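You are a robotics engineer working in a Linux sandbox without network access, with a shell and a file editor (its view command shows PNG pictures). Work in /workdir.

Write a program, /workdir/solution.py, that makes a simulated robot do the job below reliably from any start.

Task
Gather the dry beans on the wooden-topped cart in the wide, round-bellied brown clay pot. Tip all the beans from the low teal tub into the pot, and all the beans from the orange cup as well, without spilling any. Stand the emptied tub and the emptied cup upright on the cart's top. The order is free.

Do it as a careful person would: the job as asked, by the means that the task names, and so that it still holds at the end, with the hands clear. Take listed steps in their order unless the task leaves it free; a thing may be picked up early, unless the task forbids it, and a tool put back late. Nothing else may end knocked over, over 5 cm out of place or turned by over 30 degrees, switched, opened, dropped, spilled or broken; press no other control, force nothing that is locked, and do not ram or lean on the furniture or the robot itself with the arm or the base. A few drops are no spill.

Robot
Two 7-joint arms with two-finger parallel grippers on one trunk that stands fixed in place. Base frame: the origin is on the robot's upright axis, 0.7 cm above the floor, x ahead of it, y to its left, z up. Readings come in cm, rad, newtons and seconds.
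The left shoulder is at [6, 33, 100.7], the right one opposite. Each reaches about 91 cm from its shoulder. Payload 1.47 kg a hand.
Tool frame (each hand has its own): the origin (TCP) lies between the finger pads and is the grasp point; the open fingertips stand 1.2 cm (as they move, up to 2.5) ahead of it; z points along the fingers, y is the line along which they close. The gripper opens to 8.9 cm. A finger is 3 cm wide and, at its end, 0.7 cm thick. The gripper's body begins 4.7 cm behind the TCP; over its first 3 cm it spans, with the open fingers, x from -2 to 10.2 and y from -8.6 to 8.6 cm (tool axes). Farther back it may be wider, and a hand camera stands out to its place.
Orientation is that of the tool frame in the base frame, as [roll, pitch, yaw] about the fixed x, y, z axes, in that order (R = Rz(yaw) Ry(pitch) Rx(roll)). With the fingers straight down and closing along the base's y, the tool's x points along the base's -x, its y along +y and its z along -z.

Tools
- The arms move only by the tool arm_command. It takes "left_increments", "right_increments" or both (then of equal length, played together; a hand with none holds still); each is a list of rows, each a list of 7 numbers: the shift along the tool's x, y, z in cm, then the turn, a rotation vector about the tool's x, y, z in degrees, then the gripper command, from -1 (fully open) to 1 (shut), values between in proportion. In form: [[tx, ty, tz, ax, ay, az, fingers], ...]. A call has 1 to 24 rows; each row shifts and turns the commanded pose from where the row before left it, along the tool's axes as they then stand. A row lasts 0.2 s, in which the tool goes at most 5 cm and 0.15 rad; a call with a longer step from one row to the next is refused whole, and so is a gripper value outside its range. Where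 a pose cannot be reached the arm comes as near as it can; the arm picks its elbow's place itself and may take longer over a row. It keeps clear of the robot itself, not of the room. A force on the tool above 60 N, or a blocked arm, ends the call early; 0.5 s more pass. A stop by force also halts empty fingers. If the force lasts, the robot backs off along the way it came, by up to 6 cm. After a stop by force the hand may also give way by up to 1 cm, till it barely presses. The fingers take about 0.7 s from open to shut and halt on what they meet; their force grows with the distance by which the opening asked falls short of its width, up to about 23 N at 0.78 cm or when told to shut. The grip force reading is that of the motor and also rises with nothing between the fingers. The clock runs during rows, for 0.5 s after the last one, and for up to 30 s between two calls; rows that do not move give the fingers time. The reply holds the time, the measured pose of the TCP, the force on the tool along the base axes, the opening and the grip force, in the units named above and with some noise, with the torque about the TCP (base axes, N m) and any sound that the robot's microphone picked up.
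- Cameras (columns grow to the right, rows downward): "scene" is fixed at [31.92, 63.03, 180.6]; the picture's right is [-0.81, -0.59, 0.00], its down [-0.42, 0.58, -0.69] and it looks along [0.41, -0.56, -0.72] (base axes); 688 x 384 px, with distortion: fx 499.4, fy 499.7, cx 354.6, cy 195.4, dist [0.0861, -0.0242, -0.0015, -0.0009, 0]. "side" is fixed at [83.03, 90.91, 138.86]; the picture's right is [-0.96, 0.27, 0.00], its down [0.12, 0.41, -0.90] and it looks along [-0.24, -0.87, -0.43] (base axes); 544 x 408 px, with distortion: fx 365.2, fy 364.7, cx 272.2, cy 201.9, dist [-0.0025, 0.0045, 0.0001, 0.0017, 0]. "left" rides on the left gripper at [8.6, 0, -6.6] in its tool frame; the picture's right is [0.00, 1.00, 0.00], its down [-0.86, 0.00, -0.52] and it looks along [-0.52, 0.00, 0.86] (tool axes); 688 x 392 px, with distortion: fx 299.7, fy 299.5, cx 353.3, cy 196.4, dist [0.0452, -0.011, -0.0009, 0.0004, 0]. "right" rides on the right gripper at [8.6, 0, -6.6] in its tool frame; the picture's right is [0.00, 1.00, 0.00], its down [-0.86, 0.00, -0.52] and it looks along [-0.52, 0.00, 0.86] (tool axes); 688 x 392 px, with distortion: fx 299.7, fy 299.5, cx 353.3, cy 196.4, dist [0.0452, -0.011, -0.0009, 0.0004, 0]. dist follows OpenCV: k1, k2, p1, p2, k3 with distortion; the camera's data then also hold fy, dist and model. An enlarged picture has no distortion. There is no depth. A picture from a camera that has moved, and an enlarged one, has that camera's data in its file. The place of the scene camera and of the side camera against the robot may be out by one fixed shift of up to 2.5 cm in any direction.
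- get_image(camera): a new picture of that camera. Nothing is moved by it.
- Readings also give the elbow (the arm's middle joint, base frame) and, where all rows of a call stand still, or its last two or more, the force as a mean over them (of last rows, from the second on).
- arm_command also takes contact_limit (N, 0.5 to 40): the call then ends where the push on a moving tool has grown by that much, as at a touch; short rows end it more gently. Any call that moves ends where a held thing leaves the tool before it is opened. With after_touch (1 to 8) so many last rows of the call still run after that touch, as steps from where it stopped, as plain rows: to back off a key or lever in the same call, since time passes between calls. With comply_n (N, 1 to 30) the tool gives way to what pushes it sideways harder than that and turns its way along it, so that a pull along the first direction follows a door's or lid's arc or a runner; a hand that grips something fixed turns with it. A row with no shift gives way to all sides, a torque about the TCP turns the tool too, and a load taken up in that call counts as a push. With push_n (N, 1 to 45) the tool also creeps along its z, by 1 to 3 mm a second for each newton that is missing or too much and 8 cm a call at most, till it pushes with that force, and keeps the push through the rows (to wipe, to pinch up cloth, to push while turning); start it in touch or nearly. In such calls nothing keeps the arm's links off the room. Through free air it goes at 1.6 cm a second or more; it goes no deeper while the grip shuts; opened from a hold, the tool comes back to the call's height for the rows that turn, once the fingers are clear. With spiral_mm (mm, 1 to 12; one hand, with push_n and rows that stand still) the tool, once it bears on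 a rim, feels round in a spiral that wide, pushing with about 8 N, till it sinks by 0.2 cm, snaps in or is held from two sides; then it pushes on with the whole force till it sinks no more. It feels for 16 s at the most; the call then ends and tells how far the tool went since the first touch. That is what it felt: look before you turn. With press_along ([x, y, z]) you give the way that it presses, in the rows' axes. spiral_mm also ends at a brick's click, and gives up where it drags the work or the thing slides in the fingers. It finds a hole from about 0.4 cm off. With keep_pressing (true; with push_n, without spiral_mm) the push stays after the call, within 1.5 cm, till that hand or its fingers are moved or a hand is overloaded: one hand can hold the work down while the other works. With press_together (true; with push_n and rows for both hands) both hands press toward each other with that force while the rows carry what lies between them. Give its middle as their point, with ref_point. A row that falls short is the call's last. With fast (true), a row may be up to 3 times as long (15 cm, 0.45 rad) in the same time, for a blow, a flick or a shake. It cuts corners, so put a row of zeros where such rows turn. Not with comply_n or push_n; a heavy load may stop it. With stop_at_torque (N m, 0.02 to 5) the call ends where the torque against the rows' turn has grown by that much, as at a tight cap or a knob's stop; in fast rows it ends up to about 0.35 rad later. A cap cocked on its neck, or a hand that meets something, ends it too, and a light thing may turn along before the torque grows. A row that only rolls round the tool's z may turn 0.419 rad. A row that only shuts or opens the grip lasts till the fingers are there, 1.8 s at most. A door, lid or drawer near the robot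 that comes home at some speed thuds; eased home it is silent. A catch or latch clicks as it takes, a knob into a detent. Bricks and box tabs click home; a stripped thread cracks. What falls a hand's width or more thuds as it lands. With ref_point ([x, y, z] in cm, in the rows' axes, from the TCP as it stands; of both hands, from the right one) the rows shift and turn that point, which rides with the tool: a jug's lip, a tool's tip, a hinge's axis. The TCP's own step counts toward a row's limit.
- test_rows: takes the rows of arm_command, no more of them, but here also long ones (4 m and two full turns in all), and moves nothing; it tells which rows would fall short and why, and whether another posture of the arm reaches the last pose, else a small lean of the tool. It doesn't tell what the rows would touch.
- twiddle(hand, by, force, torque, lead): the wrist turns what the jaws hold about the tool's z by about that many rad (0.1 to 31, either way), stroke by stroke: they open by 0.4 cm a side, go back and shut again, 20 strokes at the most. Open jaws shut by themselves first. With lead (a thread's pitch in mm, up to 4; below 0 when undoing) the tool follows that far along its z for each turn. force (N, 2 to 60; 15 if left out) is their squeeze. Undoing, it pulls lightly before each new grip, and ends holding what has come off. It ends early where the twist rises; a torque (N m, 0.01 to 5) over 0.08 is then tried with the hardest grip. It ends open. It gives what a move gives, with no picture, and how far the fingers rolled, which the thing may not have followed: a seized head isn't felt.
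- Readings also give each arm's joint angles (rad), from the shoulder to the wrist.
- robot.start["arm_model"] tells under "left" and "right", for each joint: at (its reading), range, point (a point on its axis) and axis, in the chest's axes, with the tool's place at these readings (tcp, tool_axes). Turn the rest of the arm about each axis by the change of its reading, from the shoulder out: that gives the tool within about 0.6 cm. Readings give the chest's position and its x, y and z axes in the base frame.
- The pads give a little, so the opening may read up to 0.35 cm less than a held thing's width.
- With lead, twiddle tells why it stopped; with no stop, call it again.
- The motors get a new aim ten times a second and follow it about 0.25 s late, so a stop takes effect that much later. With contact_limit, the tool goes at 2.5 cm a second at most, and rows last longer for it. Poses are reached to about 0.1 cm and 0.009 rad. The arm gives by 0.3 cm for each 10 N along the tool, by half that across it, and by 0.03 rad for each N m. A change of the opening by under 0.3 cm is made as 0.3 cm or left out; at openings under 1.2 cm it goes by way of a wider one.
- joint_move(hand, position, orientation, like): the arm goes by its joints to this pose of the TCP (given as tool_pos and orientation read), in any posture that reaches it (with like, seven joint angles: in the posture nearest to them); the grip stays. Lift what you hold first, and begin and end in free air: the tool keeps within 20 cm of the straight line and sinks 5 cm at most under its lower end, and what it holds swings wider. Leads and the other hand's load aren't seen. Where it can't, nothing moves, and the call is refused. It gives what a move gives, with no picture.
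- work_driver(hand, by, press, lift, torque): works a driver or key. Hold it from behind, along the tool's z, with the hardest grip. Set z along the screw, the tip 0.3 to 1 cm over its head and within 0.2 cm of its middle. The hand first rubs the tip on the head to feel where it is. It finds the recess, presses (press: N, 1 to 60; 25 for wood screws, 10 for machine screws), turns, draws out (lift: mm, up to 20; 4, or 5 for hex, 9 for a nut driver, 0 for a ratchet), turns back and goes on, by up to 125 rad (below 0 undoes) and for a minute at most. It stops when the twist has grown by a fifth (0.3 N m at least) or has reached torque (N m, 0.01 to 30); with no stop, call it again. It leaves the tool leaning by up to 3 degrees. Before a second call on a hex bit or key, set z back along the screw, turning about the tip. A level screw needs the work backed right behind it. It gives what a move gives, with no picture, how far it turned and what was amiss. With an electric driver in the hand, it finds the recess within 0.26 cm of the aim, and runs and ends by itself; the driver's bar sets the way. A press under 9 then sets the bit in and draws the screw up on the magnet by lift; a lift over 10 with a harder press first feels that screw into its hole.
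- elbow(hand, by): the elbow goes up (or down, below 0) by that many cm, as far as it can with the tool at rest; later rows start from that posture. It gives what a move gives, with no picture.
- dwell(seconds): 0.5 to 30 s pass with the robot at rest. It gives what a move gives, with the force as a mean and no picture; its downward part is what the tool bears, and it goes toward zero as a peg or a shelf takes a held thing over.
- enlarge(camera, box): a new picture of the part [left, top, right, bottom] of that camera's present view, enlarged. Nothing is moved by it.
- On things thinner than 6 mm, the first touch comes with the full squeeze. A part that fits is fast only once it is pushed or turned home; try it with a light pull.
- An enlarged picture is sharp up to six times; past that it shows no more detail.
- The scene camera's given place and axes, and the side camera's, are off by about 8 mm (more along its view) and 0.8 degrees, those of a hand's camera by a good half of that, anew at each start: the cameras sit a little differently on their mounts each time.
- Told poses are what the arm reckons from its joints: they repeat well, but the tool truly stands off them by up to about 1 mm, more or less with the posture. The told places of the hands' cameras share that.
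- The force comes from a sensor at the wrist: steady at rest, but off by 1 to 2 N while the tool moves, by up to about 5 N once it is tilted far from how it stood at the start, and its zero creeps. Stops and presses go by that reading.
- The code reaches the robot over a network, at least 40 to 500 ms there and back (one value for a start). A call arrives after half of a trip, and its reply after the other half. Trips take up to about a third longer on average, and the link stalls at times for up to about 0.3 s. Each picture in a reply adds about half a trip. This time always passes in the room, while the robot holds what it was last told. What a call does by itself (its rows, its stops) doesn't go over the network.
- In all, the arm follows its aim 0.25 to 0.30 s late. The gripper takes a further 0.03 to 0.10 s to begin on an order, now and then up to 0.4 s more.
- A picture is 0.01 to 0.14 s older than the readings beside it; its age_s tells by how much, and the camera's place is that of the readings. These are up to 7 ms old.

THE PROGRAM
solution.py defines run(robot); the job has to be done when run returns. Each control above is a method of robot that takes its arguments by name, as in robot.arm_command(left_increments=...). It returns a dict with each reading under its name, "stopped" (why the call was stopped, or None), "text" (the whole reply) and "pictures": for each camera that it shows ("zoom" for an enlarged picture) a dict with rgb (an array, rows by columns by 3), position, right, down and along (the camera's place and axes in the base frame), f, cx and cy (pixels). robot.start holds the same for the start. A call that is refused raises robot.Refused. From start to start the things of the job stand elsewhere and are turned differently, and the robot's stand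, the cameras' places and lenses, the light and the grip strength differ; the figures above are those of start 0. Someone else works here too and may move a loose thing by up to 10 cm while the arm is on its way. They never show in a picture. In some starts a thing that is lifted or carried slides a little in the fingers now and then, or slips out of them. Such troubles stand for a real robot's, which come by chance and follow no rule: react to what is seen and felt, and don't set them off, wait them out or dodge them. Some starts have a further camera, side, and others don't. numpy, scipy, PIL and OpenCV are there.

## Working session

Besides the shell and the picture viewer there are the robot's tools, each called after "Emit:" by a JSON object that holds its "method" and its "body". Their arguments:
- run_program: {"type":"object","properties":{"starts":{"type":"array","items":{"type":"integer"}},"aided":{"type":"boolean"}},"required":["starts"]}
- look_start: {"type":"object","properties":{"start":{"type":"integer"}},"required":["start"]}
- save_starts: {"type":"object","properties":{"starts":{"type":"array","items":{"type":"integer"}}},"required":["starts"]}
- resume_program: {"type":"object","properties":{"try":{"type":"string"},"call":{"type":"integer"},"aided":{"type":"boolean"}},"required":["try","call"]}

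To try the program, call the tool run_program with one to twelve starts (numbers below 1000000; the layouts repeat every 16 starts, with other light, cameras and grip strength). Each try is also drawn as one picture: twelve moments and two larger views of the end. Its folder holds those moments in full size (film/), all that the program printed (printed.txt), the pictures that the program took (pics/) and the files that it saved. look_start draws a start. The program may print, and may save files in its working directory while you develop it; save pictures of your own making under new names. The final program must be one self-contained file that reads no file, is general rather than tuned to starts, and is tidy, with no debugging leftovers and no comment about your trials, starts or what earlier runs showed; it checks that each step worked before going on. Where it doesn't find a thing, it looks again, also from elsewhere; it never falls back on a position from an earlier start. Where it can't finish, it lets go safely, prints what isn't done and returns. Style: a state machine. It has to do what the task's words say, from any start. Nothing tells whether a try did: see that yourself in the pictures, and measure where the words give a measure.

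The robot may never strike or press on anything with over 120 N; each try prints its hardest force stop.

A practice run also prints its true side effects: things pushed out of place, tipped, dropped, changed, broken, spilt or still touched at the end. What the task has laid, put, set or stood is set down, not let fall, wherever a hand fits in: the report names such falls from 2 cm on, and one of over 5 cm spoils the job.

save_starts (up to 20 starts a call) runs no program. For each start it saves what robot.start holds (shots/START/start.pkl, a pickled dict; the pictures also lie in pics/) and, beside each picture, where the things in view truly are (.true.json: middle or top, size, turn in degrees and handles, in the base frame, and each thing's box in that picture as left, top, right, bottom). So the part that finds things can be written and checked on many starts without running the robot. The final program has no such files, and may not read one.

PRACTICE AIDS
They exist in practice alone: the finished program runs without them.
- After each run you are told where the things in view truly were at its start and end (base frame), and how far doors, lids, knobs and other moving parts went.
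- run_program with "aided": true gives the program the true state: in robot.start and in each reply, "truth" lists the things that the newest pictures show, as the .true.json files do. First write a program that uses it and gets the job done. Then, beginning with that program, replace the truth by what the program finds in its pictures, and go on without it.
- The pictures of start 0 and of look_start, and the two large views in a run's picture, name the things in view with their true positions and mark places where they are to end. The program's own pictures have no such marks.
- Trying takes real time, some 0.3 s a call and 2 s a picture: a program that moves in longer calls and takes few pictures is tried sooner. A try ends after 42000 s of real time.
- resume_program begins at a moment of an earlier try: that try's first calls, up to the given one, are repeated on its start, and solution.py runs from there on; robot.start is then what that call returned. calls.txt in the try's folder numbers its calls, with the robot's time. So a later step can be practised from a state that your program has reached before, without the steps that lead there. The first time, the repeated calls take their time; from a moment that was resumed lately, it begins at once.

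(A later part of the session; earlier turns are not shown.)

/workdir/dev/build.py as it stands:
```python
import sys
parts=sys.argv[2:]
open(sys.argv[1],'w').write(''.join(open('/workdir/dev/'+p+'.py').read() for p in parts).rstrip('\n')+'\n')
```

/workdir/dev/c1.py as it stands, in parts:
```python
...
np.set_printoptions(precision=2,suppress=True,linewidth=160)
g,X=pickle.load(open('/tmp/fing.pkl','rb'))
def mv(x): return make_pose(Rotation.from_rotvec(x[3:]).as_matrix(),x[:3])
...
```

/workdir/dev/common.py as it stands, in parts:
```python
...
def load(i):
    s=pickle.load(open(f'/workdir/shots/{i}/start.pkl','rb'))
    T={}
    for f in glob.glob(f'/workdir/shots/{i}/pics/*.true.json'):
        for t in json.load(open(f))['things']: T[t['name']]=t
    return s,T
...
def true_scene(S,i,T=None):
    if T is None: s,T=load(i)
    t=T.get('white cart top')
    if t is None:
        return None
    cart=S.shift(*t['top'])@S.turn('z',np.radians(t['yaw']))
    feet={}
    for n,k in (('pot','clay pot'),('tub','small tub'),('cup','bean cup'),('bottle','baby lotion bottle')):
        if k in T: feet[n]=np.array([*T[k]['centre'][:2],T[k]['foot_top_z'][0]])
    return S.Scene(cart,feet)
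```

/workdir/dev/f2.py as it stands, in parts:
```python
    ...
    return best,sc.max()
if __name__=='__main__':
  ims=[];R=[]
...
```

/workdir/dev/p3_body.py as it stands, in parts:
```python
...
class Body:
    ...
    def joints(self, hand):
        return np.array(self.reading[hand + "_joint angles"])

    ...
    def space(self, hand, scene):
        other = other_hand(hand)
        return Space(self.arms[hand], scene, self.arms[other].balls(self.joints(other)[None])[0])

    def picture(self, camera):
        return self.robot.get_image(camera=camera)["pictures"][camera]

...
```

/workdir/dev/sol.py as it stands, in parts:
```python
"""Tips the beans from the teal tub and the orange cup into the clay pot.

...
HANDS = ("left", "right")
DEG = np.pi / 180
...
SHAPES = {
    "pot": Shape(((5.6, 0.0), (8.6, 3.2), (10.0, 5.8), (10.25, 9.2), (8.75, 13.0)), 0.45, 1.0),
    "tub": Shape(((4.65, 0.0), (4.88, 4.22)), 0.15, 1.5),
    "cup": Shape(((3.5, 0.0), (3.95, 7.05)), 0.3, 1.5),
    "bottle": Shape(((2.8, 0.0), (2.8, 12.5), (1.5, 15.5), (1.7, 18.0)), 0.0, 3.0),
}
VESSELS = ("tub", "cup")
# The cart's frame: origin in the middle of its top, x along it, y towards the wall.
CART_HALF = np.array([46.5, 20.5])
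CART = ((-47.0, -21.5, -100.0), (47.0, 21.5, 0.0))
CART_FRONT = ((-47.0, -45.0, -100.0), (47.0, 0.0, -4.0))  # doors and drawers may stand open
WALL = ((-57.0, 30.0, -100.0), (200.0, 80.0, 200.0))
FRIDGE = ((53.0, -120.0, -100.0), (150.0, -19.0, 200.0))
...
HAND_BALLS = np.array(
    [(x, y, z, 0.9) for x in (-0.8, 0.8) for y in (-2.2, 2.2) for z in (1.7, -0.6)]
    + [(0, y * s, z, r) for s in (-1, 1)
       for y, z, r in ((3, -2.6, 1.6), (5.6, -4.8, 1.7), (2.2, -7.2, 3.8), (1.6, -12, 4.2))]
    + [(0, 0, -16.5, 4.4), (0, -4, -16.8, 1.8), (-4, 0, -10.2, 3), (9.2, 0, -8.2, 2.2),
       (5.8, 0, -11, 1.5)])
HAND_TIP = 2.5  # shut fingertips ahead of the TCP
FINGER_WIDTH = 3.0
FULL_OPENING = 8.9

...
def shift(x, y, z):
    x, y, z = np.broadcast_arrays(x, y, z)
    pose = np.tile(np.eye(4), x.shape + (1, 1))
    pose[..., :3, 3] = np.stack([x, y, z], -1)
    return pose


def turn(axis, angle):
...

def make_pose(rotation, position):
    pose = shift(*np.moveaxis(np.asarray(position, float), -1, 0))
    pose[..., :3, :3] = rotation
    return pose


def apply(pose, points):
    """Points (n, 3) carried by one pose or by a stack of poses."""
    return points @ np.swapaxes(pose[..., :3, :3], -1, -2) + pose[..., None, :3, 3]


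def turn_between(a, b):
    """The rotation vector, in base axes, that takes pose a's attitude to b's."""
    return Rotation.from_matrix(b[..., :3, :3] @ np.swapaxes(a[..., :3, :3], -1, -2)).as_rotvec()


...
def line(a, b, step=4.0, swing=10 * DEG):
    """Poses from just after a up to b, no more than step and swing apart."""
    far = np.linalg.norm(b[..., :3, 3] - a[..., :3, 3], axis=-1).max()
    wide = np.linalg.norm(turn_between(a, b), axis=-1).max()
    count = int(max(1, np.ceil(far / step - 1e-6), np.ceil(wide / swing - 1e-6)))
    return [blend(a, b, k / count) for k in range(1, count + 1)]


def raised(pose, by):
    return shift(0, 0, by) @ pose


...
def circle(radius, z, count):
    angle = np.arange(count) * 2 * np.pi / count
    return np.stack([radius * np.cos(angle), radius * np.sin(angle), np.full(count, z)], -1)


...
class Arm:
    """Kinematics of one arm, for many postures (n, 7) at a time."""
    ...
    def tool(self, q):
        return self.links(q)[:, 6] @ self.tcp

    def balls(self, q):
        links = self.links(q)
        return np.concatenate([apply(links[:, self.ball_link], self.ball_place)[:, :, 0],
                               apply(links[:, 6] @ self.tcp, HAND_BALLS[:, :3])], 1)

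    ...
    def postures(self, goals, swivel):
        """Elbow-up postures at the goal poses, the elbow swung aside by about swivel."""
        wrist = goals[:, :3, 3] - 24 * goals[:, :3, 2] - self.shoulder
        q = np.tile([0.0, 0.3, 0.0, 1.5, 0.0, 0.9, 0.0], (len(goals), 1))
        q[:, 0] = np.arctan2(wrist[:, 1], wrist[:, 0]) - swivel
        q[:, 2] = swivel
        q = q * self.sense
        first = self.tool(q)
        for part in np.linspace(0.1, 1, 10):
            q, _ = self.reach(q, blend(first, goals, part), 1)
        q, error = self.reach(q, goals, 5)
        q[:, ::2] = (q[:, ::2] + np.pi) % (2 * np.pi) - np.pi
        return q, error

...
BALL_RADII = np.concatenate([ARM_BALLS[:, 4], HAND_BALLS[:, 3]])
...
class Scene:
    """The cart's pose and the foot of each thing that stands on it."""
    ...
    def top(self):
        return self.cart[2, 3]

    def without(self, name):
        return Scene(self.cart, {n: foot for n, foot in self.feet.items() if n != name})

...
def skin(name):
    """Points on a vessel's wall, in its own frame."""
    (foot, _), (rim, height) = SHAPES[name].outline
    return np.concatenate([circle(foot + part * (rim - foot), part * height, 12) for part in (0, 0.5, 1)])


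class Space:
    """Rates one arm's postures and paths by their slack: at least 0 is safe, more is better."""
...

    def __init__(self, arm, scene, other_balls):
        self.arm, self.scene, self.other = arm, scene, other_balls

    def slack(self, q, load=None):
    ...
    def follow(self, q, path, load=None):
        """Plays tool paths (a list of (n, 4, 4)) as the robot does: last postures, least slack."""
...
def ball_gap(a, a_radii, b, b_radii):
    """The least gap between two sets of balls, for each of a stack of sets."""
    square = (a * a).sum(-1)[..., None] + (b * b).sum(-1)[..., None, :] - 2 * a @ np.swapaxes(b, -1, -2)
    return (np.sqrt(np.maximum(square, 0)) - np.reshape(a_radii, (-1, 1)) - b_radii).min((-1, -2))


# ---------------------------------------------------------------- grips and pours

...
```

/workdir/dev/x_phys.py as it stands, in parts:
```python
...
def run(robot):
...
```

View /workdir/pics/a.png

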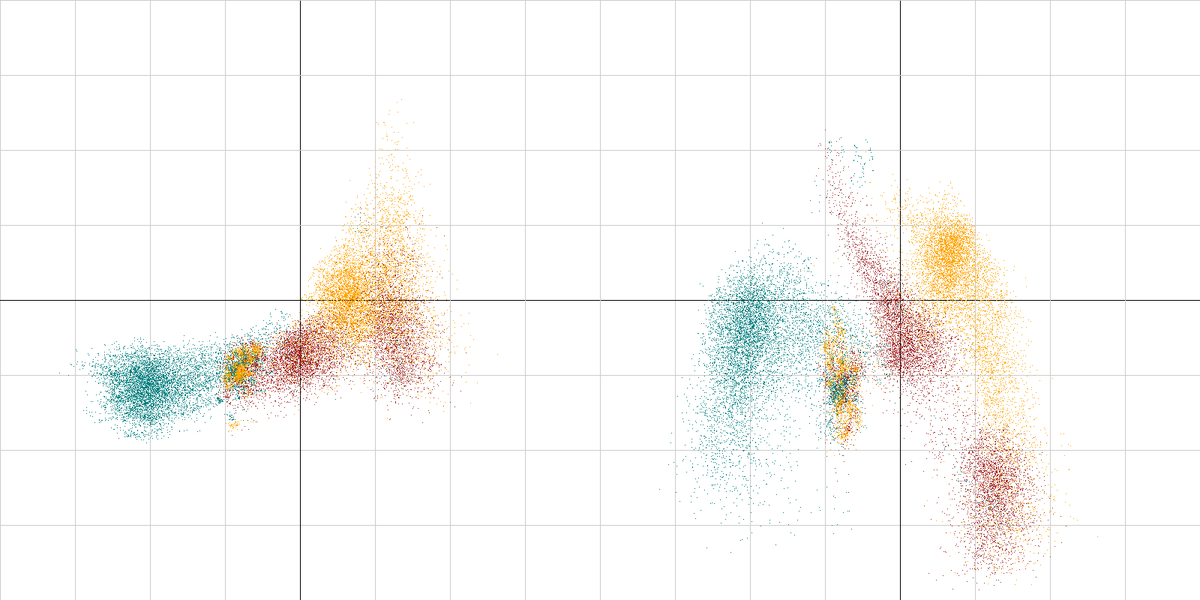

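```bash
cd /workdir/dev; cat > p1_vision.py <<'E'

# ---------------------------------------------------------------- pictures

WOOD = np.array([4.3, 0.47, 0.51])  # the usual tone of the cart's top


def ramp(value, zero, one):
    return np.clip((value - zero) / (one - zero), 0, 1)


# How well a tone (light, red, yellow), taken relative to the top's, suits each surface.
LOOKS = {
    "wood": lambda light, red, yellow: (ramp(np.abs(red), 0.3, 0.1) * ramp(np.abs(yellow), 0.4, 0.15)
                                        * ramp(np.abs(light), 1.2, 0.6)),
    "tub": lambda light, red, yellow: ramp(red, -0.5, -0.85),
    "cup": lambda light, red, yellow: ramp(red, 0.0, 0.35) * ramp(light, -1.3, -0.6),
    "pot": lambda light, red, yellow: ramp(red - yellow, 0.1, 0.35) * ramp(red, -0.4, -0.2) * ramp(light, 0.6, 0.2),
    "mouth": lambda light, red, yellow: ramp(light, -0.3, -1.0) * ramp(red, -0.5, -0.2),
    "bottle": lambda light, red, yellow: ramp(light, 0.0, 0.6) * ramp(yellow, -0.2, -0.45) * ramp(red, -0.65, -0.5),
}


class View:
    """A picture and the camera that took it."""

    def __init__(self, camera, picture):
        axes = np.array([picture["right"], picture["down"], picture["along"]]).T
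        self.camera = camera
        self.told = make_pose(Rotation.from_matrix(axes).as_matrix(), picture["position"])
        self.pose = self.told
        self.focal = np.array([picture["f"], picture.get("fy", picture["f"])])
        self.centre = np.array([picture["cx"], picture["cy"]])
        self.lens = np.array(picture.get("dist", np.zeros(5)))
        self.rgb = cv2.GaussianBlur(np.asarray(picture["rgb"], np.float32), (0, 0), 0.7)
        red, green, blue = cv2.split(np.log(self.rgb + 6))
        self.tone = cv2.merge([(red + green) / 2, red - green, green - blue])
        self.wood = WOOD

    @property
    def eye(self):
        return self.pose[:3, 3]

    def project(self, points):
        seen = (points - self.eye) @ self.pose[:3, :3]
        x, y = np.moveaxis(seen[..., :2] / np.maximum(seen[..., 2:], 1e-3), -1, 0)
        k1, k2, p1, p2, k3 = self.lens
        square = np.minimum(x * x + y * y, 2.5)
        gain = 1 + square * (k1 + square * (k2 + square * k3))
        bent = np.stack([x * gain + 2 * p1 * x * y + p2 * (square + 2 * x * x),
                         y * gain + 2 * p2 * x * y + p1 * (square + 2 * y * y)], -1)
        return np.clip(bent * self.focal + self.centre, -9999, 9999)

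    def hide(self, points):
        """Blanks out what lies behind a convex body."""
        ahead = points[(points - self.eye) @ self.pose[:3, 2] > 1]
        if len(ahead) > 2:
            cv2.fillConvexPoly(self.tone, cv2.convexHull(np.int32(self.project(ahead))), (np.nan,) * 3)

    def learn_wood(self, cart):
        tones = sample(self.tone, self.project(apply(cart, top_grid(2.0, -2.0))))
        tones = tones[(np.abs(tones - WOOD) < [0.8, 0.25, 0.3]).all(1)]
        if len(tones) > 30:
            self.wood = np.median(tones, 0)

    def suits(self, look, tones):
        return LOOKS[look](*np.moveaxis(tones - np.float32(self.wood), -1, 0))

    def normals(self, points, tangents):
        """Where an outline's points lie in the picture, and the way out of it there."""
        at = self.project(points)
        along = self.project(points + 0.02 * tangents) - at
        return at, along[..., ::-1] * [-1, 1] / np.maximum(np.linalg.norm(along, axis=-1, keepdims=True), 1e-9)

    def match(self, points, tangents, look, span):
        """The picture's edge within span pixels of each point: place, normal, strength (nan if hidden)."""
        at, out = self.normals(points, tangents)
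        steps = np.arange(-span - 2, span + 2.1, 0.25)
        across = at[:, None] + steps[:, None] * out[:, None]
        rgb, tones = sample(self.rgb, across), sample(self.tone, across)
        jump = np.linalg.norm(rgb[:, 12:-4] - rgb[:, 4:-12], axis=-1)
        strength = np.tanh(jump / 15)
        if look:
            suits = self.suits(look, tones)
            strength = strength * ramp(suits[:, :-16] - suits[:, 16:], -0.05, 0.5)
        steps = steps[8:-8]
        best = np.nan_to_num(strength * np.sqrt(jump) * (1 - 0.4 * (steps / span) ** 2)).argmax(1)
        found = np.nan_to_num(strength[np.arange(len(at)), best])
        hidden = np.isnan(strength[:, np.abs(steps) <= 1]).any(1)
        return at + steps[best, None] * out, out, np.where(hidden, np.nan, found)


def sample(image, pixels):
    """The image's values at the pixels (..., 2); nan outside it."""
    flat = np.float32(pixels).reshape(-1, 2)
    padded = np.resize(flat, (len(flat) // 256 + 1, 256, 2))
    values = cv2.remap(image, padded, None, cv2.INTER_LINEAR, borderValue=(np.nan,) * 4)
    return values.reshape(-1, image.shape[2])[:len(flat)].reshape(pixels.shape[:-1] + image.shape[2:])


def top_grid(cell, margin):
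    """Points on the cart's top and a margin round it, in its frame."""
    u, v = (np.arange(-half, half + 1e-6, cell) for half in CART_HALF + margin)
    return np.stack(np.meshgrid(u, v, [0.0]), -1).reshape(-1, 3)


def nudge(values):
    """The pose given by a shift and a rotation vector."""
    return make_pose(Rotation.from_rotvec(values[3:]).as_matrix(), values[:3])


def fit_edges(outlines, spread, spans):
    """Fits values, at first zero, so that outlines(values) lie on the pictures' edges.

    outlines gives (view, look, points, tangents) tuples; spread is how far each value may be off.
    Returns the values and, for each outline, how well each of its points was matched.
    """
    values = np.zeros(len(spread))
    for span in spans:
        matches = [view.match(points, tangents, look, span) for view, look, points, tangents in outlines(values)]

        def misses(trial):
            return [((view.project(points) - at) * out).sum(1)
                    for (view, _, points, _), (at, out, _) in zip(outlines(trial), matches)]

        miss = np.concatenate(misses(values))
        rates = np.array([np.concatenate(misses(values + step)) - miss for step in np.diag(spread) / 100]).T * 100
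        strength = np.nan_to_num(np.concatenate([found for _, _, found in matches]))
        change = np.zeros(len(spread))
        for scale in np.geomspace(span, max(span / 5, 0.6), 8):
            weight = strength / (scale ** 2 + (miss + rates @ change) ** 2) / 3
            change = np.linalg.solve((rates.T * weight) @ rates + np.eye(len(spread)),
                                     -(rates.T * weight) @ miss - values / spread)
        values = values + change * spread
    return values, [found * ramp(np.abs(miss), 3, 1.5) for miss, (_, _, found) in zip(misses(values), matches)]


# ---------------------------------------------------------------- the hand cameras' mounts

# Edges of an open finger against what lies behind it: ends in the tool frame, number of points.
FINGER_EDGES = (((1.44, 5.36, -2.0), (1.44, 5.36, -0.6), 4), ((1.44, 5.26, 0.1), (1.44, 5.26, 1.0), 4),
                ((1.44, 5.18, 1.12), (1.44, 4.69, 1.12), 5), ((1.0, 4.44, 1.05), (-1.0, 4.44, 1.05), 8),
                ((-1.43, 4.44, 0.6), (-1.43, 4.44, -1.8), 8))
MOUNT_SPREAD = np.array([0.3, 0.3, 0.5, 0.005, 0.005, 0.005])


def find_mount(view, tool):
    """How the hand's camera sits off its told pose, from where the open fingers show."""
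    points = np.concatenate([np.linspace(*edge) for edge in FINGER_EDGES])
    tangents = np.concatenate([np.tile(np.subtract(b, a), (count, 1)) for a, b, count in FINGER_EDGES])
    points = apply(tool, np.concatenate([points, points * [1, -1, 1]]))
    tangents = np.concatenate([tangents, tangents * [-1, 1, -1]]) @ tool[:3, :3].T
    _, out = view.normals(points, tangents)
    shifts = 0.12 * np.mgrid[-9:10, -9:10, -15:16].reshape(3, -1).T
    at = view.project(points - (shifts @ view.told[:3, :3].T)[:, None])
    jump = np.linalg.norm(sample(view.tone, at + 3 * out) - sample(view.tone, at - 3 * out), axis=-1)
    score = np.nan_to_num(np.tanh(2 * jump), nan=0.3).mean(1) - 0.003 * ((shifts / MOUNT_SPREAD[:3]) ** 2).sum(1)
    rough = shift(*shifts[score.argmax()])

    def outlines(values):
        view.pose = view.told @ rough @ nudge(values)
        return [(view, None, points, tangents)]

    return rough @ nudge(fit_edges(outlines, MOUNT_SPREAD, (6, 4, 3, 3))[0])


def finger_blocks(opening):
    """Boxes' corners, in the tool frame, round the fingers and the links behind them."""
    reach = 1.2 + 1.3 * np.sqrt(max(1 - opening / FULL_OPENING, 0))
    boxes = (((-1.55, 1.55), (-0.08, 1.0), (0.05, -4.5)), ((-1.55, 1.55), (0.0, 2.1), (-3.9, -6.0)))
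    return [np.array([(x, side * (opening / 2 + y), reach + z) for x, y, z in itertools.product(*box)])
            for box in boxes for side in (-1, 1)]


# ---------------------------------------------------------------- finding the cart

FIXED_SPREAD = np.array([1.5, 1.5, 1.5, 0.01, 0.01, 0.01])


def guess_cart(views):
    """The rough pose of a rectangle of wood, as large as the top, that the views agree on."""
    cell = 1.5
    ticks = np.arange(-150, 150, cell)
    grid = np.stack(np.meshgrid(ticks, ticks, [CART_HEIGHT]), -1)[:, :, 0]
    half = np.round(CART_HALF[::-1] / cell).astype(int)
    best = (-np.inf, None)
    for yaw in np.arange(0, 180, 3) * DEG:
        places = apply(turn("z", yaw), grid)
        score = 0.0
        for view in views:
            tones = sample(view.tone, view.project(places))
            wood = view.suits("wood", tones)
            score = score + 2 * cv2.blur(np.nan_to_num(wood - 0.7), tuple(2 * half[::-1] - 2))
            slop = 3 if view.camera in HANDS else 5
            for axis, way in itertools.product((0, 1), (-1, 1)):
                jump = np.linalg.norm((np.roll(tones, way, axis) - np.roll(tones, -way, axis)) * [1, 3, 2], axis=-1)
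                edge = np.nan_to_num(ramp(jump, 0.15, 0.6) * np.roll(wood, way, axis))
                length = 2 * half[1 - axis]
                edge = cv2.dilate(cv2.blur(edge, (1, length) if axis else (length, 1)), np.ones((slop, slop)))
                score = score + np.roll(edge, -way * half[axis], axis) * (0.3 if axis else 0.5)
        if score.max() > best[0]:
            best = (score.max(), shift(*places.reshape(-1, 3)[score.argmax()]) @ turn("z", yaw))
    cart = best[1]
    return cart if cart[:2, 1] @ cart[:2, 3] > 0 else cart @ turn("z", np.pi)


def cart_outline(cart, eye):
    """Points on the top's outline as seen from eye, and the tangents there."""
    corners = np.array([(1, -1), (1, 1), (-1, 1), (-1, -1), (1, -1)]) * CART_HALF
    seen_from = apply(np.linalg.inv(cart), eye[None])[0, :2]
    points, tangents = [], []
    for a, b in zip(corners, corners[1:]):
        faces_eye = (b - a)[::-1] * [1, -1] @ (seen_from - a) > 0
        side = np.linspace(a, b, int(np.linalg.norm(b - a) / 2))[1:-1]
        points.append(np.c_[side, np.full(len(side), -CART_THICKNESS * faces_eye)])
        tangents.append(np.tile(np.r_[b - a, 0] / np.linalg.norm(b - a), (len(side), 1)))
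    return apply(cart, np.concatenate(points)), np.concatenate(tangents) @ cart[:3, :3].T


def fit_cart(views, cart):
    """The cart's exact pose and how well it shows. Also corrects the fixed cameras' poses."""
    fixed = [(view, view.pose) for view in views if view.camera not in HANDS]
    shapes = [cart_outline(cart, view.eye) for view in views]

    def move(values):
        return shift(*values[:3]) @ cart @ turn("z", values[3]) @ np.linalg.inv(cart)

    def outlines(values):
        for (view, pose), off in zip(fixed, values[4:].reshape(-1, 6)):
            view.pose = pose @ nudge(off)
        return [(view, "wood", apply(move(values), points), tangents)
                for view, (points, tangents) in zip(views, shapes)]

    spread = np.concatenate([[3, 3, 1.5, 0.05]] + [FIXED_SPREAD] * len(fixed))
    values, matched = fit_edges(outlines, spread, (24, 16, 10, 6, 4))
    return move(values) @ cart, np.nanmean(np.concatenate(matched))
E
python3 - <<'E'
s=open('/workdir/dev/p0_head.py').read()
s=s.replace("CART_HALF = np.array([46.5, 20.5])\n","CART_HALF = np.array([46.5, 20.5])\nCART_HEIGHT = 86.0  # about; the cameras tell the rest\nCART_THICKNESS = 2.0\n")
open('/workdir/dev/p0_head.py','w').write(s)
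E
cat > vt.py <<'E'
from common import load,Image,pickle,true_scene
import sol
from sol import *
np.set_printoptions(precision=2,suppress=True,linewidth=160)
def tool_of(s,h):
    return make_pose(Rotation.from_euler('xyz',s[h+'_orientation']).as_matrix(),s[h+'_tool_pos'])
def views_of(s,cams=('scene','side','left','right')):
    V=[]
    for c in cams:
        v=View(c,s['pictures'][c])
        if c in HANDS:
            t=tool_of(s,c); v.mount=find_mount(v,t); v.pose=v.told@v.mount
            for b in finger_blocks(8.88): v.hide(apply(t,b))
        V.append(v)
    return V
def draw(v,pts,col=(0,255,0),im=None,k=1):
    if im is None:
        im=(255*(v.rgb/255.)**.7).astype(np.uint8); im[np.isnan(v.tone[...,0])]//=np.uint8([1,1,3]); im=cv2.resize(im,None,fx=k,fy=k,interpolation=cv2.INTER_CUBIC)
    for q in v.project(pts): cv2.circle(im,tuple(((q+.5)*k-.5).round().astype(int).tolist()),1,col,-1)
    return im
def sheet(ims,cols,w,h):
    ims=[cv2.resize(m,(w,h),interpolation=cv2.INTER_AREA) for m in ims]
    while len(ims)%cols: ims.append(ims[0]*0)
    Image.fromarray(np.vstack([np.hstack(ims[k:k+cols]) for k in range(0,len(ims),cols)])).save('/workdir/pics/a.png')
E
cat > c2.py <<'E'
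from vt import *
import time,sys
from multiprocessing import Pool
g,X=pickle.load(open('/tmp/fing.pkl','rb'))
def one(i):
    cv2.setNumThreads(1)
    s,T=load(i); sc=true_scene(sol,i,T); t0=time.time(); V=views_of(s,sys.argv[1].split(',')); t1=time.time()
    dm=max(np.abs(v.mount[:3,3]-X[2*i+HANDS.index(v.camera),:3]).max() for v in V if v.camera in HANDS)
    c0=guess_cart(V); t2=time.time()
    for v in V: v.learn_wood(c0)
    c,q=fit_cart(V,c0); t3=time.time()
    def err(c):
        if sc is None: return np.r_[np.nan,np.nan,c[2,3]-T['clay pot']['foot_top_z'][0],np.nan]
        d=np.linalg.inv(sc.cart)@c; return np.r_[d[:3,3],np.degrees(np.arctan2(d[1,0],d[0,0]))]
    return np.r_[i,dm,err(c0),err(c),q,t1-t0,t2-t1,t3-t2]
if __name__=='__main__':
    R=np.array(Pool(8).map(one,range(76))); print(np.nanmedian(R,0),np.nanstd(R,0),np.nanmin(R,0),np.nanmax(R,0),sep='\n')
    m=np.nanmedian(R,0); bad=(np.abs(R-m)[:,6:10]>[1.2,1.2,1,1]).any(1)|(R[:,1]>.1); print(R[bad][:,:11])
E
nproc; python3 build.py sol.py p0_head p1_vision p2_plan; OMP_NUM_THREADS=1 python3 c2.py scene,side,left,right
```

```text
2
[37.5   0.03 -0.98 -0.63  0.6   1.   -0.11  0.04 -0.04  0.    0.75  0.82  7.9   0.24]
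[21.94  0.03  1.02  0.71  0.65  1.02  0.27  0.37  0.35  0.36  0.07  0.16  1.43  0.05]
[ 0.    0.01 -2.48 -3.11 -0.6  -2.   -0.73 -1.03 -1.01 -0.71  0.52  0.15  1.56  0.05]
[75.    0.25  2.15  0.36  1.3   2.    0.65  0.82  0.93  0.69  0.92  1.12  8.32  0.28]
[[65.    0.25  2.15 -0.73  0.7   1.    0.52  0.14  0.5   0.17  0.79]]
```

```bash
cd /workdir/dev; cat >> p1_vision.py <<'E'


# ---------------------------------------------------------------- finding the things

def marks(name, feet, eye, count):
    """What shows of a thing that stands at feet (n, 3), as (look, points from its foot, chords)."""
    shape = SHAPES[name]
    radii, heights = np.array(shape.outline).T
    ways = circle(1, 0, count)
    reach = (((feet - eye) @ ways.T)[..., None] + radii) / np.maximum(eye[2] - feet[:, 2, None, None] - heights, 1)
    widest = reach.argmax(-1)[..., None]
    rings = [(name, ways * radii[widest] + [0, 0, 1] * heights[widest])]
    if name == "pot":
        rings.append(("mouth", circle(shape.rim - shape.wall, shape.height, count)[None]))
    found = []
    for look, ring in rings:
        chords = np.roll(ring, -1, 1) - ring
        found.append((look, np.concatenate([ring + chords / 4, ring + chords * 3 / 4], 1), np.tile(chords, (1, 2, 1))))
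    return found


def spot_scores(view, name, feet):
    """For each place, the part of the thing's outline that shows there in this view."""
    scores = []
    for look, points, chords in marks(name, feet, view.eye, 14):
        points = points + feet[:, None]
        at, out = view.normals(points, chords)
        out = out * (view.focal[0] / np.linalg.norm(points - view.eye, axis=-1, keepdims=True))
        suits = view.suits(look, view.tone)[..., None]
        inner, outer = ([sample(suits, at + step * out)[..., 0] for step in steps]
                        for steps in ((-0.2, -0.7, -1.3), (0.7, 1.4)))
        weight = np.minimum(np.linalg.norm(chords, axis=-1), 8)
        contrast = np.nan_to_num(np.max(inner, 0) - np.mean(outer, 0) - 0.1)
        scores.append((contrast * weight).sum(1) / weight.sum(1))
    return np.mean(scores, 0)


def spot(views, name, scene):
    """The likeliest foot of the thing on the cart, and its score in each view."""
    feet = apply(scene.cart, top_grid(1.0, 0.0))
    for other, foot in scene.without(name).feet.items():
        apart = SHAPES[name].outline[0][0] + SHAPES[other].outline[0][0]
        feet = feet[np.linalg.norm((feet - foot)[:, :2], axis=1) > apart]
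    scores = np.array([spot_scores(view, name, feet) for view in views])
    best = scores.sum(0).argmax()
    return feet[best], scores[:, best]


def fit_thing(views, name, foot, rise):
    """The thing's exact foot, near the given one and within about rise of its height, and how well it shows."""
    shapes = [(view, look, points[0], chords[0])
              for view in views for look, points, chords in marks(name, foot[None], view.eye, 32)]
    scale = max(view.focal[0] / np.linalg.norm(view.eye - foot) for view in views)
    values, matched = fit_edges(
        lambda values: [(view, look, points + foot + values, chords) for view, look, points, chords in shapes],
        np.array([1.5, 1.5, rise]), np.maximum(np.array([1.5, 0.8, 0.4, 0.2]) * scale, 3).round())
    return foot + values, matched
E
cat > c3.py <<'E'
from vt import *
import time,sys,os
from multiprocessing import Pool
N={'pot':'clay pot','tub':'small tub','cup':'bean cup','bottle':'baby lotion bottle'}
def prep(i,cams):
    f=f'/tmp/prep_{i}_{len(cams)}.pkl'
    s,T=load(i); V=views_of(s,cams)
    if os.path.exists(f): c0=pickle.load(open(f,'rb'))
    else: c0=guess_cart(V); pickle.dump(c0,open(f,'wb'))
    for v in V: v.learn_wood(c0)
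    c,q=fit_cart(V,c0); return s,T,V,c
def one(i):
    cv2.setNumThreads(1)
    s,T,V,c=prep(i,sys.argv[1].split(',')); sc=Scene(c); o={}
    tc=true_scene(sol,i,T)
    if tc is not None:
        d=np.linalg.inv(tc.cart)@c
        if np.abs(d[:3,3]).max()>1.3: print('CART',i,d[:3,3])
    for n in SHAPES:
        t0=time.time(); f,sv=spot(V,n,sc); g,m=fit_thing([v for v,x in zip(V,sv) if x>.1] or V,n,f,.4); sc.feet[n]=g
        tr=np.r_[T[N[n]]['centre'][:2],T[N[n]]['foot_top_z'][0]] if N[n] in T else np.r_[apply(np.linalg.inv(c),g[None])[0]*0+np.nan]
        o[n]=np.r_[i,(f-tr)[:2],g-tr,sv.sum(),sv.max(),np.nanmean(np.concatenate(m)),time.time()-t0,apply(np.linalg.inv(c),g[None])[0,:2]]
    return o
if __name__=='__main__':
    O=Pool(2).map(one,range(76)); pickle.dump(O,open('/tmp/O.pkl','wb'))
    for n in SHAPES:
        R=np.array([o[n] for o in O]); print(n,np.nanmedian(R,0),np.nanstd(R,0),np.nanmin(R,0),np.nanmax(R,0),sep='\n'); print(R[(np.abs(R[:,3:6])>1.2).any(1)])
    R=np.array([o['bottle'] for o in O])
    for k in range(16): print(k,R[k::16,-2:].round().astype(int).tolist(),R[k::16,6])
E
python3 build.py sol.py p0_head p1_vision p2_plan; OMP_NUM_THREADS=1 python3 c3.py scene,side,left,right 2>&1 | grep -v Warn
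```

```text
pot
[37.5  -0.13 -0.12 -0.26 -0.05  0.24  2.38  0.75  0.78  0.2  -8.68  2.22]
[21.94  0.52  0.47  0.42  0.25  0.33  0.34  0.08  0.07  0.01 10.22  7.03]
[  0.    -1.62  -1.13  -1.52  -0.64  -0.68   1.43   0.49   0.6    0.17 -27.    -9.9 ]
[75.    1.29  1.67  0.38  0.66  0.98  2.88  0.87  0.9   0.23 10.99 12.19]
[[39.   -1.62  0.48 -1.52  0.28  0.83  2.52  0.83  0.83  0.2  10.7  -3.4 ]
 [71.   -0.37  0.22 -1.22  0.11  0.57  1.71  0.59  0.7   0.19 10.63 -3.35]]
tub
[37.5  -0.31  0.06 -0.15  0.03  0.25  2.21  0.87  0.82  0.09 19.17 -0.39]
[21.94  0.48  0.42  0.44  0.3   0.39  0.45  0.08  0.09  0.01 11.19  7.53]
[  0.    -1.22  -0.69  -1.3   -0.67  -0.95   1.26   0.48   0.54   0.08  -8.1  -12.67]
[75.    0.86  0.94  0.66  0.69  1.16  3.18  0.9   0.96  0.11 31.19 12.99]
[[39.   -0.97 -0.1  -1.3   0.54  0.89  1.46  0.74  0.66  0.1  28.87  6.16]]
cup
[ 37.5   -0.3   -0.11  -0.08  -0.09   0.15   2.37   0.75   0.77   0.09 -27.75  -0.16]
[21.94  0.59  0.47  0.48  0.25  0.42  0.46  0.06  0.08  0.01  9.61 11.72]
[  0.    -1.67  -0.97  -1.3   -0.8   -0.68   1.07   0.52   0.54   0.08 -41.41 -16.99]
[75.    0.86  1.79  0.83  0.44  1.12  2.88  0.85  0.91  0.11 -9.37 16.35]
[[ 56.    -1.67  -0.05  -1.3   -0.21   0.88   1.99   0.68   0.8    0.1  -39.3   14.85]
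 [ 58.    -1.37   0.74  -1.29   0.44   0.76   1.88   0.76   0.86   0.1  -26.21   6.61]]
bottle
[37.5  -0.21 -0.07 -0.35 -0.21  0.45  1.26  0.61  0.73  0.09 35.48 -9.65]
[21.94  0.43  0.19  0.54  0.29  0.11  0.38  0.14  0.13  0.01  7.31  1.55]
[  0.    -0.64  -0.26  -0.89  -0.5    0.34   0.11   0.17   0.38   0.08  20.34 -14.74]
[75.    0.22  0.12  0.19  0.08  0.56  1.98  0.86  1.    0.1  44.63 -8.39]
[]
0 [[42, -9], [42, -8], [42, -9], [42, -9], [42, -10]] [1.3  0.11 1.02 0.53 1.31]
1 [[30, -13], [31, -13], [31, -13], [30, -13], [31, -13]] [1.42 1.62 1.38 1.54 1.49]
2 [[27, -9], [27, -10], [27, -10], [27, -10], [28, -9]] [0.94 1.12 1.14 1.37 0.35]
3 [[26, -10], [26, -10], [26, -10], [26, -10], [26, -10]] [1.15 0.96 1.71 1.65 1.65]
4 [[37, -9], [36, -10], [37, -10], [37, -10], [36, -10]] [1.17 1.04 1.21 0.94 1.38]
5 [[44, -9], [44, -10], [44, -9], [43, -9], [45, -9]] [1.45 0.79 1.73 1.39 1.02]
6 [[20, -10], [20, -10], [20, -10], [21, -10], [21, -10]] [1.49 1.69 1.61 1.18 1.18]
7 [[37, -9], [37, -10], [38, -10], [37, -9], [37, -10]] [1.68 0.53 0.89 0.77 0.95]
8 [[23, -9], [24, -10], [23, -10], [24, -10], [23, -9]] [1.61 1.46 1.17 1.39 0.75]
9 [[37, -9], [36, -10], [36, -10], [37, -10], [36, -10]] [1.03 1.29 0.65 1.46 1.04]
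10 [[31, -15], [31, -15], [31, -14], [31, -15], [30, -15]] [1.98 1.34 0.99 1.52 1.11]
11 [[36, -10], [36, -9], [36, -9], [36, -10], [36, -10]] [1.37 1.7  1.06 1.36 0.61]
12 [[43, -9], [43, -9], [43, -9], [43, -10]] [1.89 1.11 1.26 1.72]
13 [[35, -9], [35, -10], [35, -10], [35, -10]] [0.94 1.42 0.92 0.94]
14 [[21, -10], [21, -10], [21, -10], [23, -10]] [1.34 1.89 1.63 1.62]
15 [[40, -8], [39, -9], [40, -9], [40, -10]] [0.5  1.1  0.76 1.25]
```

```bash
cd /workdir/dev; python3 - <<'E'
s=open('p2_plan.py').read()
a=s.index("# ---------------------------------------------------------------- grips and pours")
s=s[:a]+'''# ---------------------------------------------------------------- grips, pours and places

PINCH_DEPTH = {"tub": 2.4, "cup": 3.1}  # the fingers' lowest corner under the rim
PINCH_OPENING = 3.4
FULL_TILT = 130 * DEG
LIP_BACK = 2.0  # the lip stays this far short of the pot's middle
LIP_CLEAR = 2.5  # what the vessel and the hand keep over the pot's rim
CARRY_HEIGHT = SHAPES["pot"].height + LIP_CLEAR


@dataclass
class Grip:
    """A way to take a vessel: the tool's pose in its frame, its heading, the posture above it."""
    hand: str
    hold: np.ndarray
    heading: float
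    hover: np.ndarray
    score: float

    def tool_at(self, foot):
        return shift(*foot) @ turn("z", self.heading) @ self.hold


@dataclass
class Pour:
    """A way to tip a vessel: its heading, the lip's bearing on it, its turn for each rad of tilt."""
    heading: float
    lip: float
    veer: float


def worth(slack):
    return 2.5 * np.sqrt(np.maximum(slack, 0))


def bearing(way):
    return np.arctan2(way[..., 1], way[..., 0])


def choices(*options):
    """All combinations of the options, one array for each."""
    return np.array(list(itertools.product(*options))).T


def tool_attitude(heading, pitch):
    """Fingers pointing along heading and down by pitch, the camera on top."""
    return turn("z", heading) @ turn("y", np.pi / 2 + pitch) @ turn("z", np.pi)


def pinch(name, pitch, side):
    """The tool's pose in the vessel's frame when it pinches the wall on that side (1 is left)."""
    shape = SHAPES[name]
    depth = min(PINCH_DEPTH[name], PAD_LENGTH * np.sin(pitch))
    rear = -depth / np.tan(pitch)
    front = min(depth * np.tan(pitch), FINGER_WIDTH * np.sin(pitch))
    inner = np.sqrt((shape.rim - shape.wall) ** 2 - ((front - rear) / 2) ** 2)
    corner = shift(-(front + rear) / 2, side * (shape.rim + inner) / 2, shape.height - depth)
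    taper = np.arctan((shape.rim - shape.outline[0][0]) / shape.height)
    return corner @ turn("x", -side * taper) @ tool_attitude(0, pitch) @ shift(*-FINGER_CORNER)


def pour_path(name, hold, pot, pour, tilts):
    """Tool poses, one for each tilt, that tip the vessel about its lip over the pot's mouth.

    Also gives how high over the rim the lip is while the beans run. Works on stacks of pours too.
    """
    shape, mouth = SHAPES[name], SHAPES["pot"]
    hand, wall = apply(hold, HAND_BALLS[:, :3]), skin(name)
    points = np.concatenate([hand, np.broadcast_to(wall, hand.shape[:-2] + wall.shape)], -2)
    keep = np.concatenate([HAND_BALLS[:, 3], np.zeros(len(wall))]) + LIP_CLEAR
    path, drop = [], LIP_CLEAR
    for tilt in tilts:
        vessel = (turn("z", pour.heading + pour.lip + pour.veer * tilt) @ shift(-LIP_BACK, 0, 0) @ turn("y", tilt)
                  @ shift(-shape.rim, 0, -shape.height) @ turn("z", -pour.lip))
        placed = apply(vessel, points)
        aside = np.maximum(np.linalg.norm(placed[..., :2], axis=-1) - mouth.radius, 0)
        need = np.where(aside < keep, np.sqrt(np.maximum(keep ** 2 - aside ** 2, 0)), keep - aside)
        height = (need - placed[..., 2]).max(-1)
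        path.append(shift(pot[0], pot[1], pot[2] + mouth.height + height) @ vessel @ hold)
        if tilt > 75 * DEG:
            drop = np.maximum(drop, height)
    return path, drop


def carry_path(hold, a, b):
    """Tool poses that carry the vessel along a straight line, from tool pose a to b."""
    vessel = np.linalg.inv(hold)
    return [pose @ hold for pose in line(a @ vessel, b @ vessel, 5.0, 12 * DEG)]


def rate_grips(space, name, foot):
    """The better ways for this arm to take the vessel and lift it."""
    outward = bearing(foot - space.arm.shoulder)
    heading, pitch, side, swivel = choices(
        outward + np.arange(-120, 121, 15) * DEG, np.array([30, 37, 45, 55, 65]) * DEG, (-1, 1), (-0.7, 0, 0.7))
    hold = np.array([pinch(name, *pair) for pair in zip(pitch, side)])
    down = shift(*foot) @ turn("z", heading) @ hold
    up = raised(down, CARRY_HEIGHT)
    hover, error = space.arm.postures(up, swivel)
    _, slack = space.follow(hover, [up] + line(up, down))
    score = worth(slack) - 3.5 * np.abs(pitch - 53 * DEG) - 0.3 * np.abs(swivel) - 0.3 * np.abs(heading - outward)
    order = [k for k in np.argsort(-score) if slack[k] >= 0 and error[k] < 0.1]
    return [Grip(space.arm.hand, hold[k], heading[k], hover[k], score[k]) for k in order[:70]]


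def rate_pours(space, name, q, hold):
    """The ways to pour from lifted postures q with their holds, as (score, index, Pour, last posture)."""
    pot, shoulder = space.scene.feet["pot"], space.arm.shoulder
    tool = space.arm.tool(q)
    index, offset, ahead, veer = choices(
        range(len(q)), np.arange(-90, 91, 15) * DEG, np.arange(0, 61, 20) * DEG, (0, 0.35, 0.7))
    index = index.astype(int)
    side = np.sign(hold[index, 1, 3])
    pours = np.array([bearing(pot - shoulder) + offset, side * (ahead - np.pi / 2), -side * veer])
    rough, drop = pour_path(name, hold[index], pot, Pour(*pours), np.linspace(0, FULL_TILT, 4))
    wrists = np.array([pose[:, :3, 3] - WRIST_BACK * pose[:, :3, 2] for pose in rough])
    span = np.linalg.norm(wrists - shoulder, axis=-1).max(0)
    free = space.scene.room(wrists[:, :, None]).min((0, 2)) - 6
    for pose in rough:
        free = np.minimum(free, (space.scene.room(apply(pose, HAND_BALLS[-7:, :3])) - HAND_BALLS[-7:, 3]).min(1))
    swing = np.linalg.norm(turn_between(tool[index], rough[0]), axis=-1)
    merit = -0.35 * (drop - LIP_CLEAR) - 0.4 * swing - 0.3 * veer
    promise = (merit + np.minimum(free, 3) - 0.25 * np.maximum(span - 58, 0)
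               + np.random.default_rng(0).uniform(0, 2, len(merit)))
    likely = np.flatnonzero((span < 67) & (free > 0) & (drop < 9) & (swing < 150 * DEG))
    likely = likely[np.argsort(-promise[likely])][:1200]
    if not len(likely):
        return []
    index, pours, merit = index[likely], pours[:, likely], merit[likely]
    tipping, _ = pour_path(name, hold[index], pot, Pour(*pours), np.linspace(0, FULL_TILT, 12))
    last, slack = space.follow(q[index], carry_path(hold[index], tool[index], tipping[0]) + tipping[1:],
                               apply(np.linalg.inv(hold[index]), skin(name)))
    return [(worth(slack[k]) + merit[k], index[k], Pour(*pours[:, k]), last[k]) for k in np.flatnonzero(slack >= 0)]


def plan_vessel(space, name, foot):
    """The best grip from which this arm can pour, as (score, Grip, postures it passes), or None."""
    grips = rate_grips(space, name, foot)
    if not grips:
        return None
    pours = rate_pours(space, name, np.array([g.hover for g in grips]), np.array([g.hold for g in grips]))
    return max(((score + grips[k].score, grips[k], np.linspace(grips[k].hover, last, 5))
                for score, k, _, last in pours), key=lambda plan: plan[0], default=None)


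def plan_place(space, name, q, hold, wish):
    """The tool's pose that stands the held vessel on a free part of the top near wish, or None."""
    scene, tool = space.scene, space.arm.tool(q[None])[0]
    x, y, twist = choices(np.arange(-18, 19, 2.0), np.arange(-18, 19, 2.0), np.array([-40, -20, 0, 20, 40]) * DEG)
    vessel = shift(x, y, 0) @ wish @ turn("z", twist)
    inset = scene.inset(vessel[:, :3, 3]) - SHAPES[name].radius
    room = scene.room(apply(vessel, skin(name)), False).min(1)
    merit = np.minimum(inset, 2.5) - 0.25 * np.hypot(x, y) - 0.8 * np.abs(twist)
    likely = np.flatnonzero((inset > 0.8) & (room > 0))
    likely = likely[np.argsort(-merit[likely])][:500]
    if not len(likely):
        return None
    down, holds = vessel[likely] @ hold, np.tile(hold, (len(likely), 1, 1))
    up = raised(down, CARRY_HEIGHT)
    path = carry_path(holds, np.tile(tool, (len(likely), 1, 1)), up) + line(up, down)
    _, slack = space.follow(np.tile(q, (len(likely), 1)), path, apply(np.linalg.inv(holds), skin(name)))
    score = np.where(slack >= 0, worth(slack) + merit[likely], -np.inf)
    return down[score.argmax()] if slack.max() >= 0 else None


def plan_lookouts(space, q, target, avoid=None):
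    """Postures high up from which the hand's camera sees target, the best first.

    avoid holds the balls of the postures that the other arm will pass.
    """
    arm = space.arm
    way, far, high, swivel = choices(np.arange(-20, 101, 30) * DEG, (10, 18, 26), (50, 58), (-0.5, 0, 0.5))
    way = way * np.sign(arm.shoulder[1])
    wrist = np.stack([arm.shoulder[0] + far * np.cos(way), arm.shoulder[1] + far * np.sin(way),
                      space.scene.top + high], -1)
    aim = target - wrist
    pitch = np.arctan2(-aim[:, 2], np.linalg.norm(aim[:, :2], axis=1)) - 8 * DEG
    goals = shift(*wrist.T) @ tool_attitude(bearing(aim), pitch) @ shift(0, 0, WRIST_BACK)
    postures, error = arm.postures(goals, swivel)
    slack = np.where(error < 0.1, space.slack(postures), -1)
    score = worth(slack) - 0.4 * np.abs(postures - q).max(1)
    if avoid is not None:
        gap = ball_gap(arm.balls(postures)[:, None], BALL_RADII, avoid, BALL_RADII).min(1)
        score = score + 0.5 * np.minimum(gap, 16)
    return [postures[k] for k in np.argsort(-score) if slack[k] >= 0.5]
'''
s=s.replace('''    def __init__(self, arm, scene, other_balls):
        self.arm, self.scene, self.other = arm, scene, other_balls
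''','''    def __init__(self, arm, scene, other_balls=None):
        self.arm, self.scene = arm, scene
        self.other = np.full((len(BALL_RADII), 3), 1e3) if other_balls is None else other_balls
''').replace("goals[:, :3, 3] - 24 * goals","goals[:, :3, 3] - WRIST_BACK * goals")
open('p2_plan.py','w').write(s)
s=open('p0_head.py').read()
s=s.replace('''HAND_TIP = 2.5  # shut fingertips ahead of the TCP
FINGER_WIDTH = 3.0
''','''FINGER_CORNER = np.array([-1.5, 0.0, 2.5])  # the shut fingertips' corner away from the camera
FINGER_WIDTH = 3.0
PAD_LENGTH = 4.0
WRIST_BACK = 25.0  # from the TCP
''')
open('p0_head.py','w').write(s)
E
python3 build.py sol.py p0_head p1_vision p2_plan
cat > t7.py <<'E'
from vt import *
from c3 import prep,N
import time,sys,os
from multiprocessing import Pool
def scene_of(i):
    f=f'/tmp/scene_{i}.pkl'
    if not os.path.exists(f):
        s,T,V,c=prep(i,('scene','side','left','right')); sc=Scene(c)
        for n in SHAPES:
            ft,sv=spot(V,n,sc); sc.feet[n]=fit_thing([v for v,x in zip(V,sv) if x>.1] or V,n,ft,.01)[0]
        pickle.dump(sc,open(f,'wb'))
    return pickle.load(open(f,'rb'))
def one(i):
    s,T=load(i); sc=scene_of(i); A={h:Arm(s,h) for h in HANDS}; out=f'{i:2d}'
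    for n in VESSELS:
        t0=time.time(); P={h:plan_vessel(Space(A[h],sc.without(n)),n,sc.feet[n]) for h in HANDS}; P={h:p for h,p in P.items() if p}
        out+=f' | {n} '+' '.join(f'{h[0]}{p[0]:.1f}/{np.degrees(np.arcsin(-p[1].hold[2,2])):.0f}' for h,p in P.items())
        if P:
            h=max(P,key=lambda h:P[h][0]); o=HANDS[1-HANDS.index(h)]; av=A[h].balls(P[h][2])
            L=plan_lookouts(Space(A[o],sc),np.array(s[o+'_joint angles']),sc.feet['pot'],av)
            out+=f' L{len(L)} gap {ball_gap(A[o].balls(L[0][None]),BALL_RADII,av,BALL_RADII).min():.0f} {A[o].tool(L[0][None])[0,:3,3].round()}' if L else ' NO LOOKOUT'
        out+=f' {time.time()-t0:.1f}s'
    return out
if __name__=='__main__':
    for r in Pool(2).map(one,range(16,32)): print(r)
E
OMP_NUM_THREADS=1 python3 t7.py
```

```text
16 | tub r6.7/45 L77 gap 35 [ 34.  19. 129.] 2.0s | cup l5.9/37 L60 gap 18 [ 47. -25. 127.] 1.5s
17 | tub r6.9/55 L77 gap 44 [ 30.  42. 124.] 2.9s | cup l6.4/55 r6.5/55 L77 gap 34 [ 30.  42. 124.] 3.8s
18 | tub r6.7/45 L77 gap 17 [ 41.  34. 124.] 2.1s | cup l6.1/45 r6.2/45 L77 gap 19 [ 41.  34. 124.] 2.4s
19 | tub l4.6/37 r6.2/45 L76 gap 23 [ 32.  43. 124.] 1.7s | cup l6.3/55 r5.8/45 L83 gap 18 [ 40. -32. 123.] 2.3s
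20 | tub r6.9/55 L72 gap 35 [ 37.  30. 131.] 2.2s | cup r6.6/55 L72 gap 27 [ 37.  30. 131.] 3.1s
21 | tub r6.8/45 L74 gap 41 [ 34.  17. 125.] 1.7s | cup l4.3/30 L66 gap 23 [ 32. -39. 125.] 0.7s
22 | tub l6.0/45 r7.0/55 L73 gap 44 [ 29.  39. 126.] 3.3s | cup l6.0/55 r6.4/55 L73 gap 35 [ 29.  39. 126.] 3.6s
23 | tub  0.3s | cup r6.3/45 L74 gap 18 [ 33.  17. 132.] 2.7s
24 | tub  0.2s | cup l5.9/37 L85 gap 44 [ 30. -40. 127.] 2.0s
25 | tub r6.9/55 L73 gap 37 [ 30.  40. 132.] 1.9s | cup l5.5/37 r6.5/55 L73 gap 44 [ 30.  40. 132.] 2.6s
26 | tub r4.5/37 L77 gap 30 [ 35.  20. 124.] 0.5s | cup l6.0/37 L13 gap 18 [ 41. -24. 124.] 1.8s
27 | tub r4.5/37 L72 gap 25 [ 39.  31. 125.] 0.7s | cup r6.4/55 L72 gap 25 [ 29.  39. 127.] 2.8s
28 | tub l6.1/30 r3.3/37 L19 gap 16 [ 30. -25. 132.] 2.3s | cup l6.4/55 L19 gap 18 [ 40. -20. 124.] 2.6s
29 | tub r6.7/55 L65 gap 44 [ 28.  26. 134.] 2.3s | cup r6.6/55 L65 gap 44 [ 28.  26. 134.] 2.5s
30 | tub l4.2/30 r7.0/55 L75 gap 44 [ 28.  39. 123.] 2.3s | cup l6.5/55 r6.2/55 L83 gap 23 [ 28. -41. 129.] 4.1s
31 | tub r6.7/55 L75 gap 35 [ 33.  17. 124.] 2.0s | cup l6.3/45 L62 gap 39 [ 37. -31. 123.] 1.9s
```

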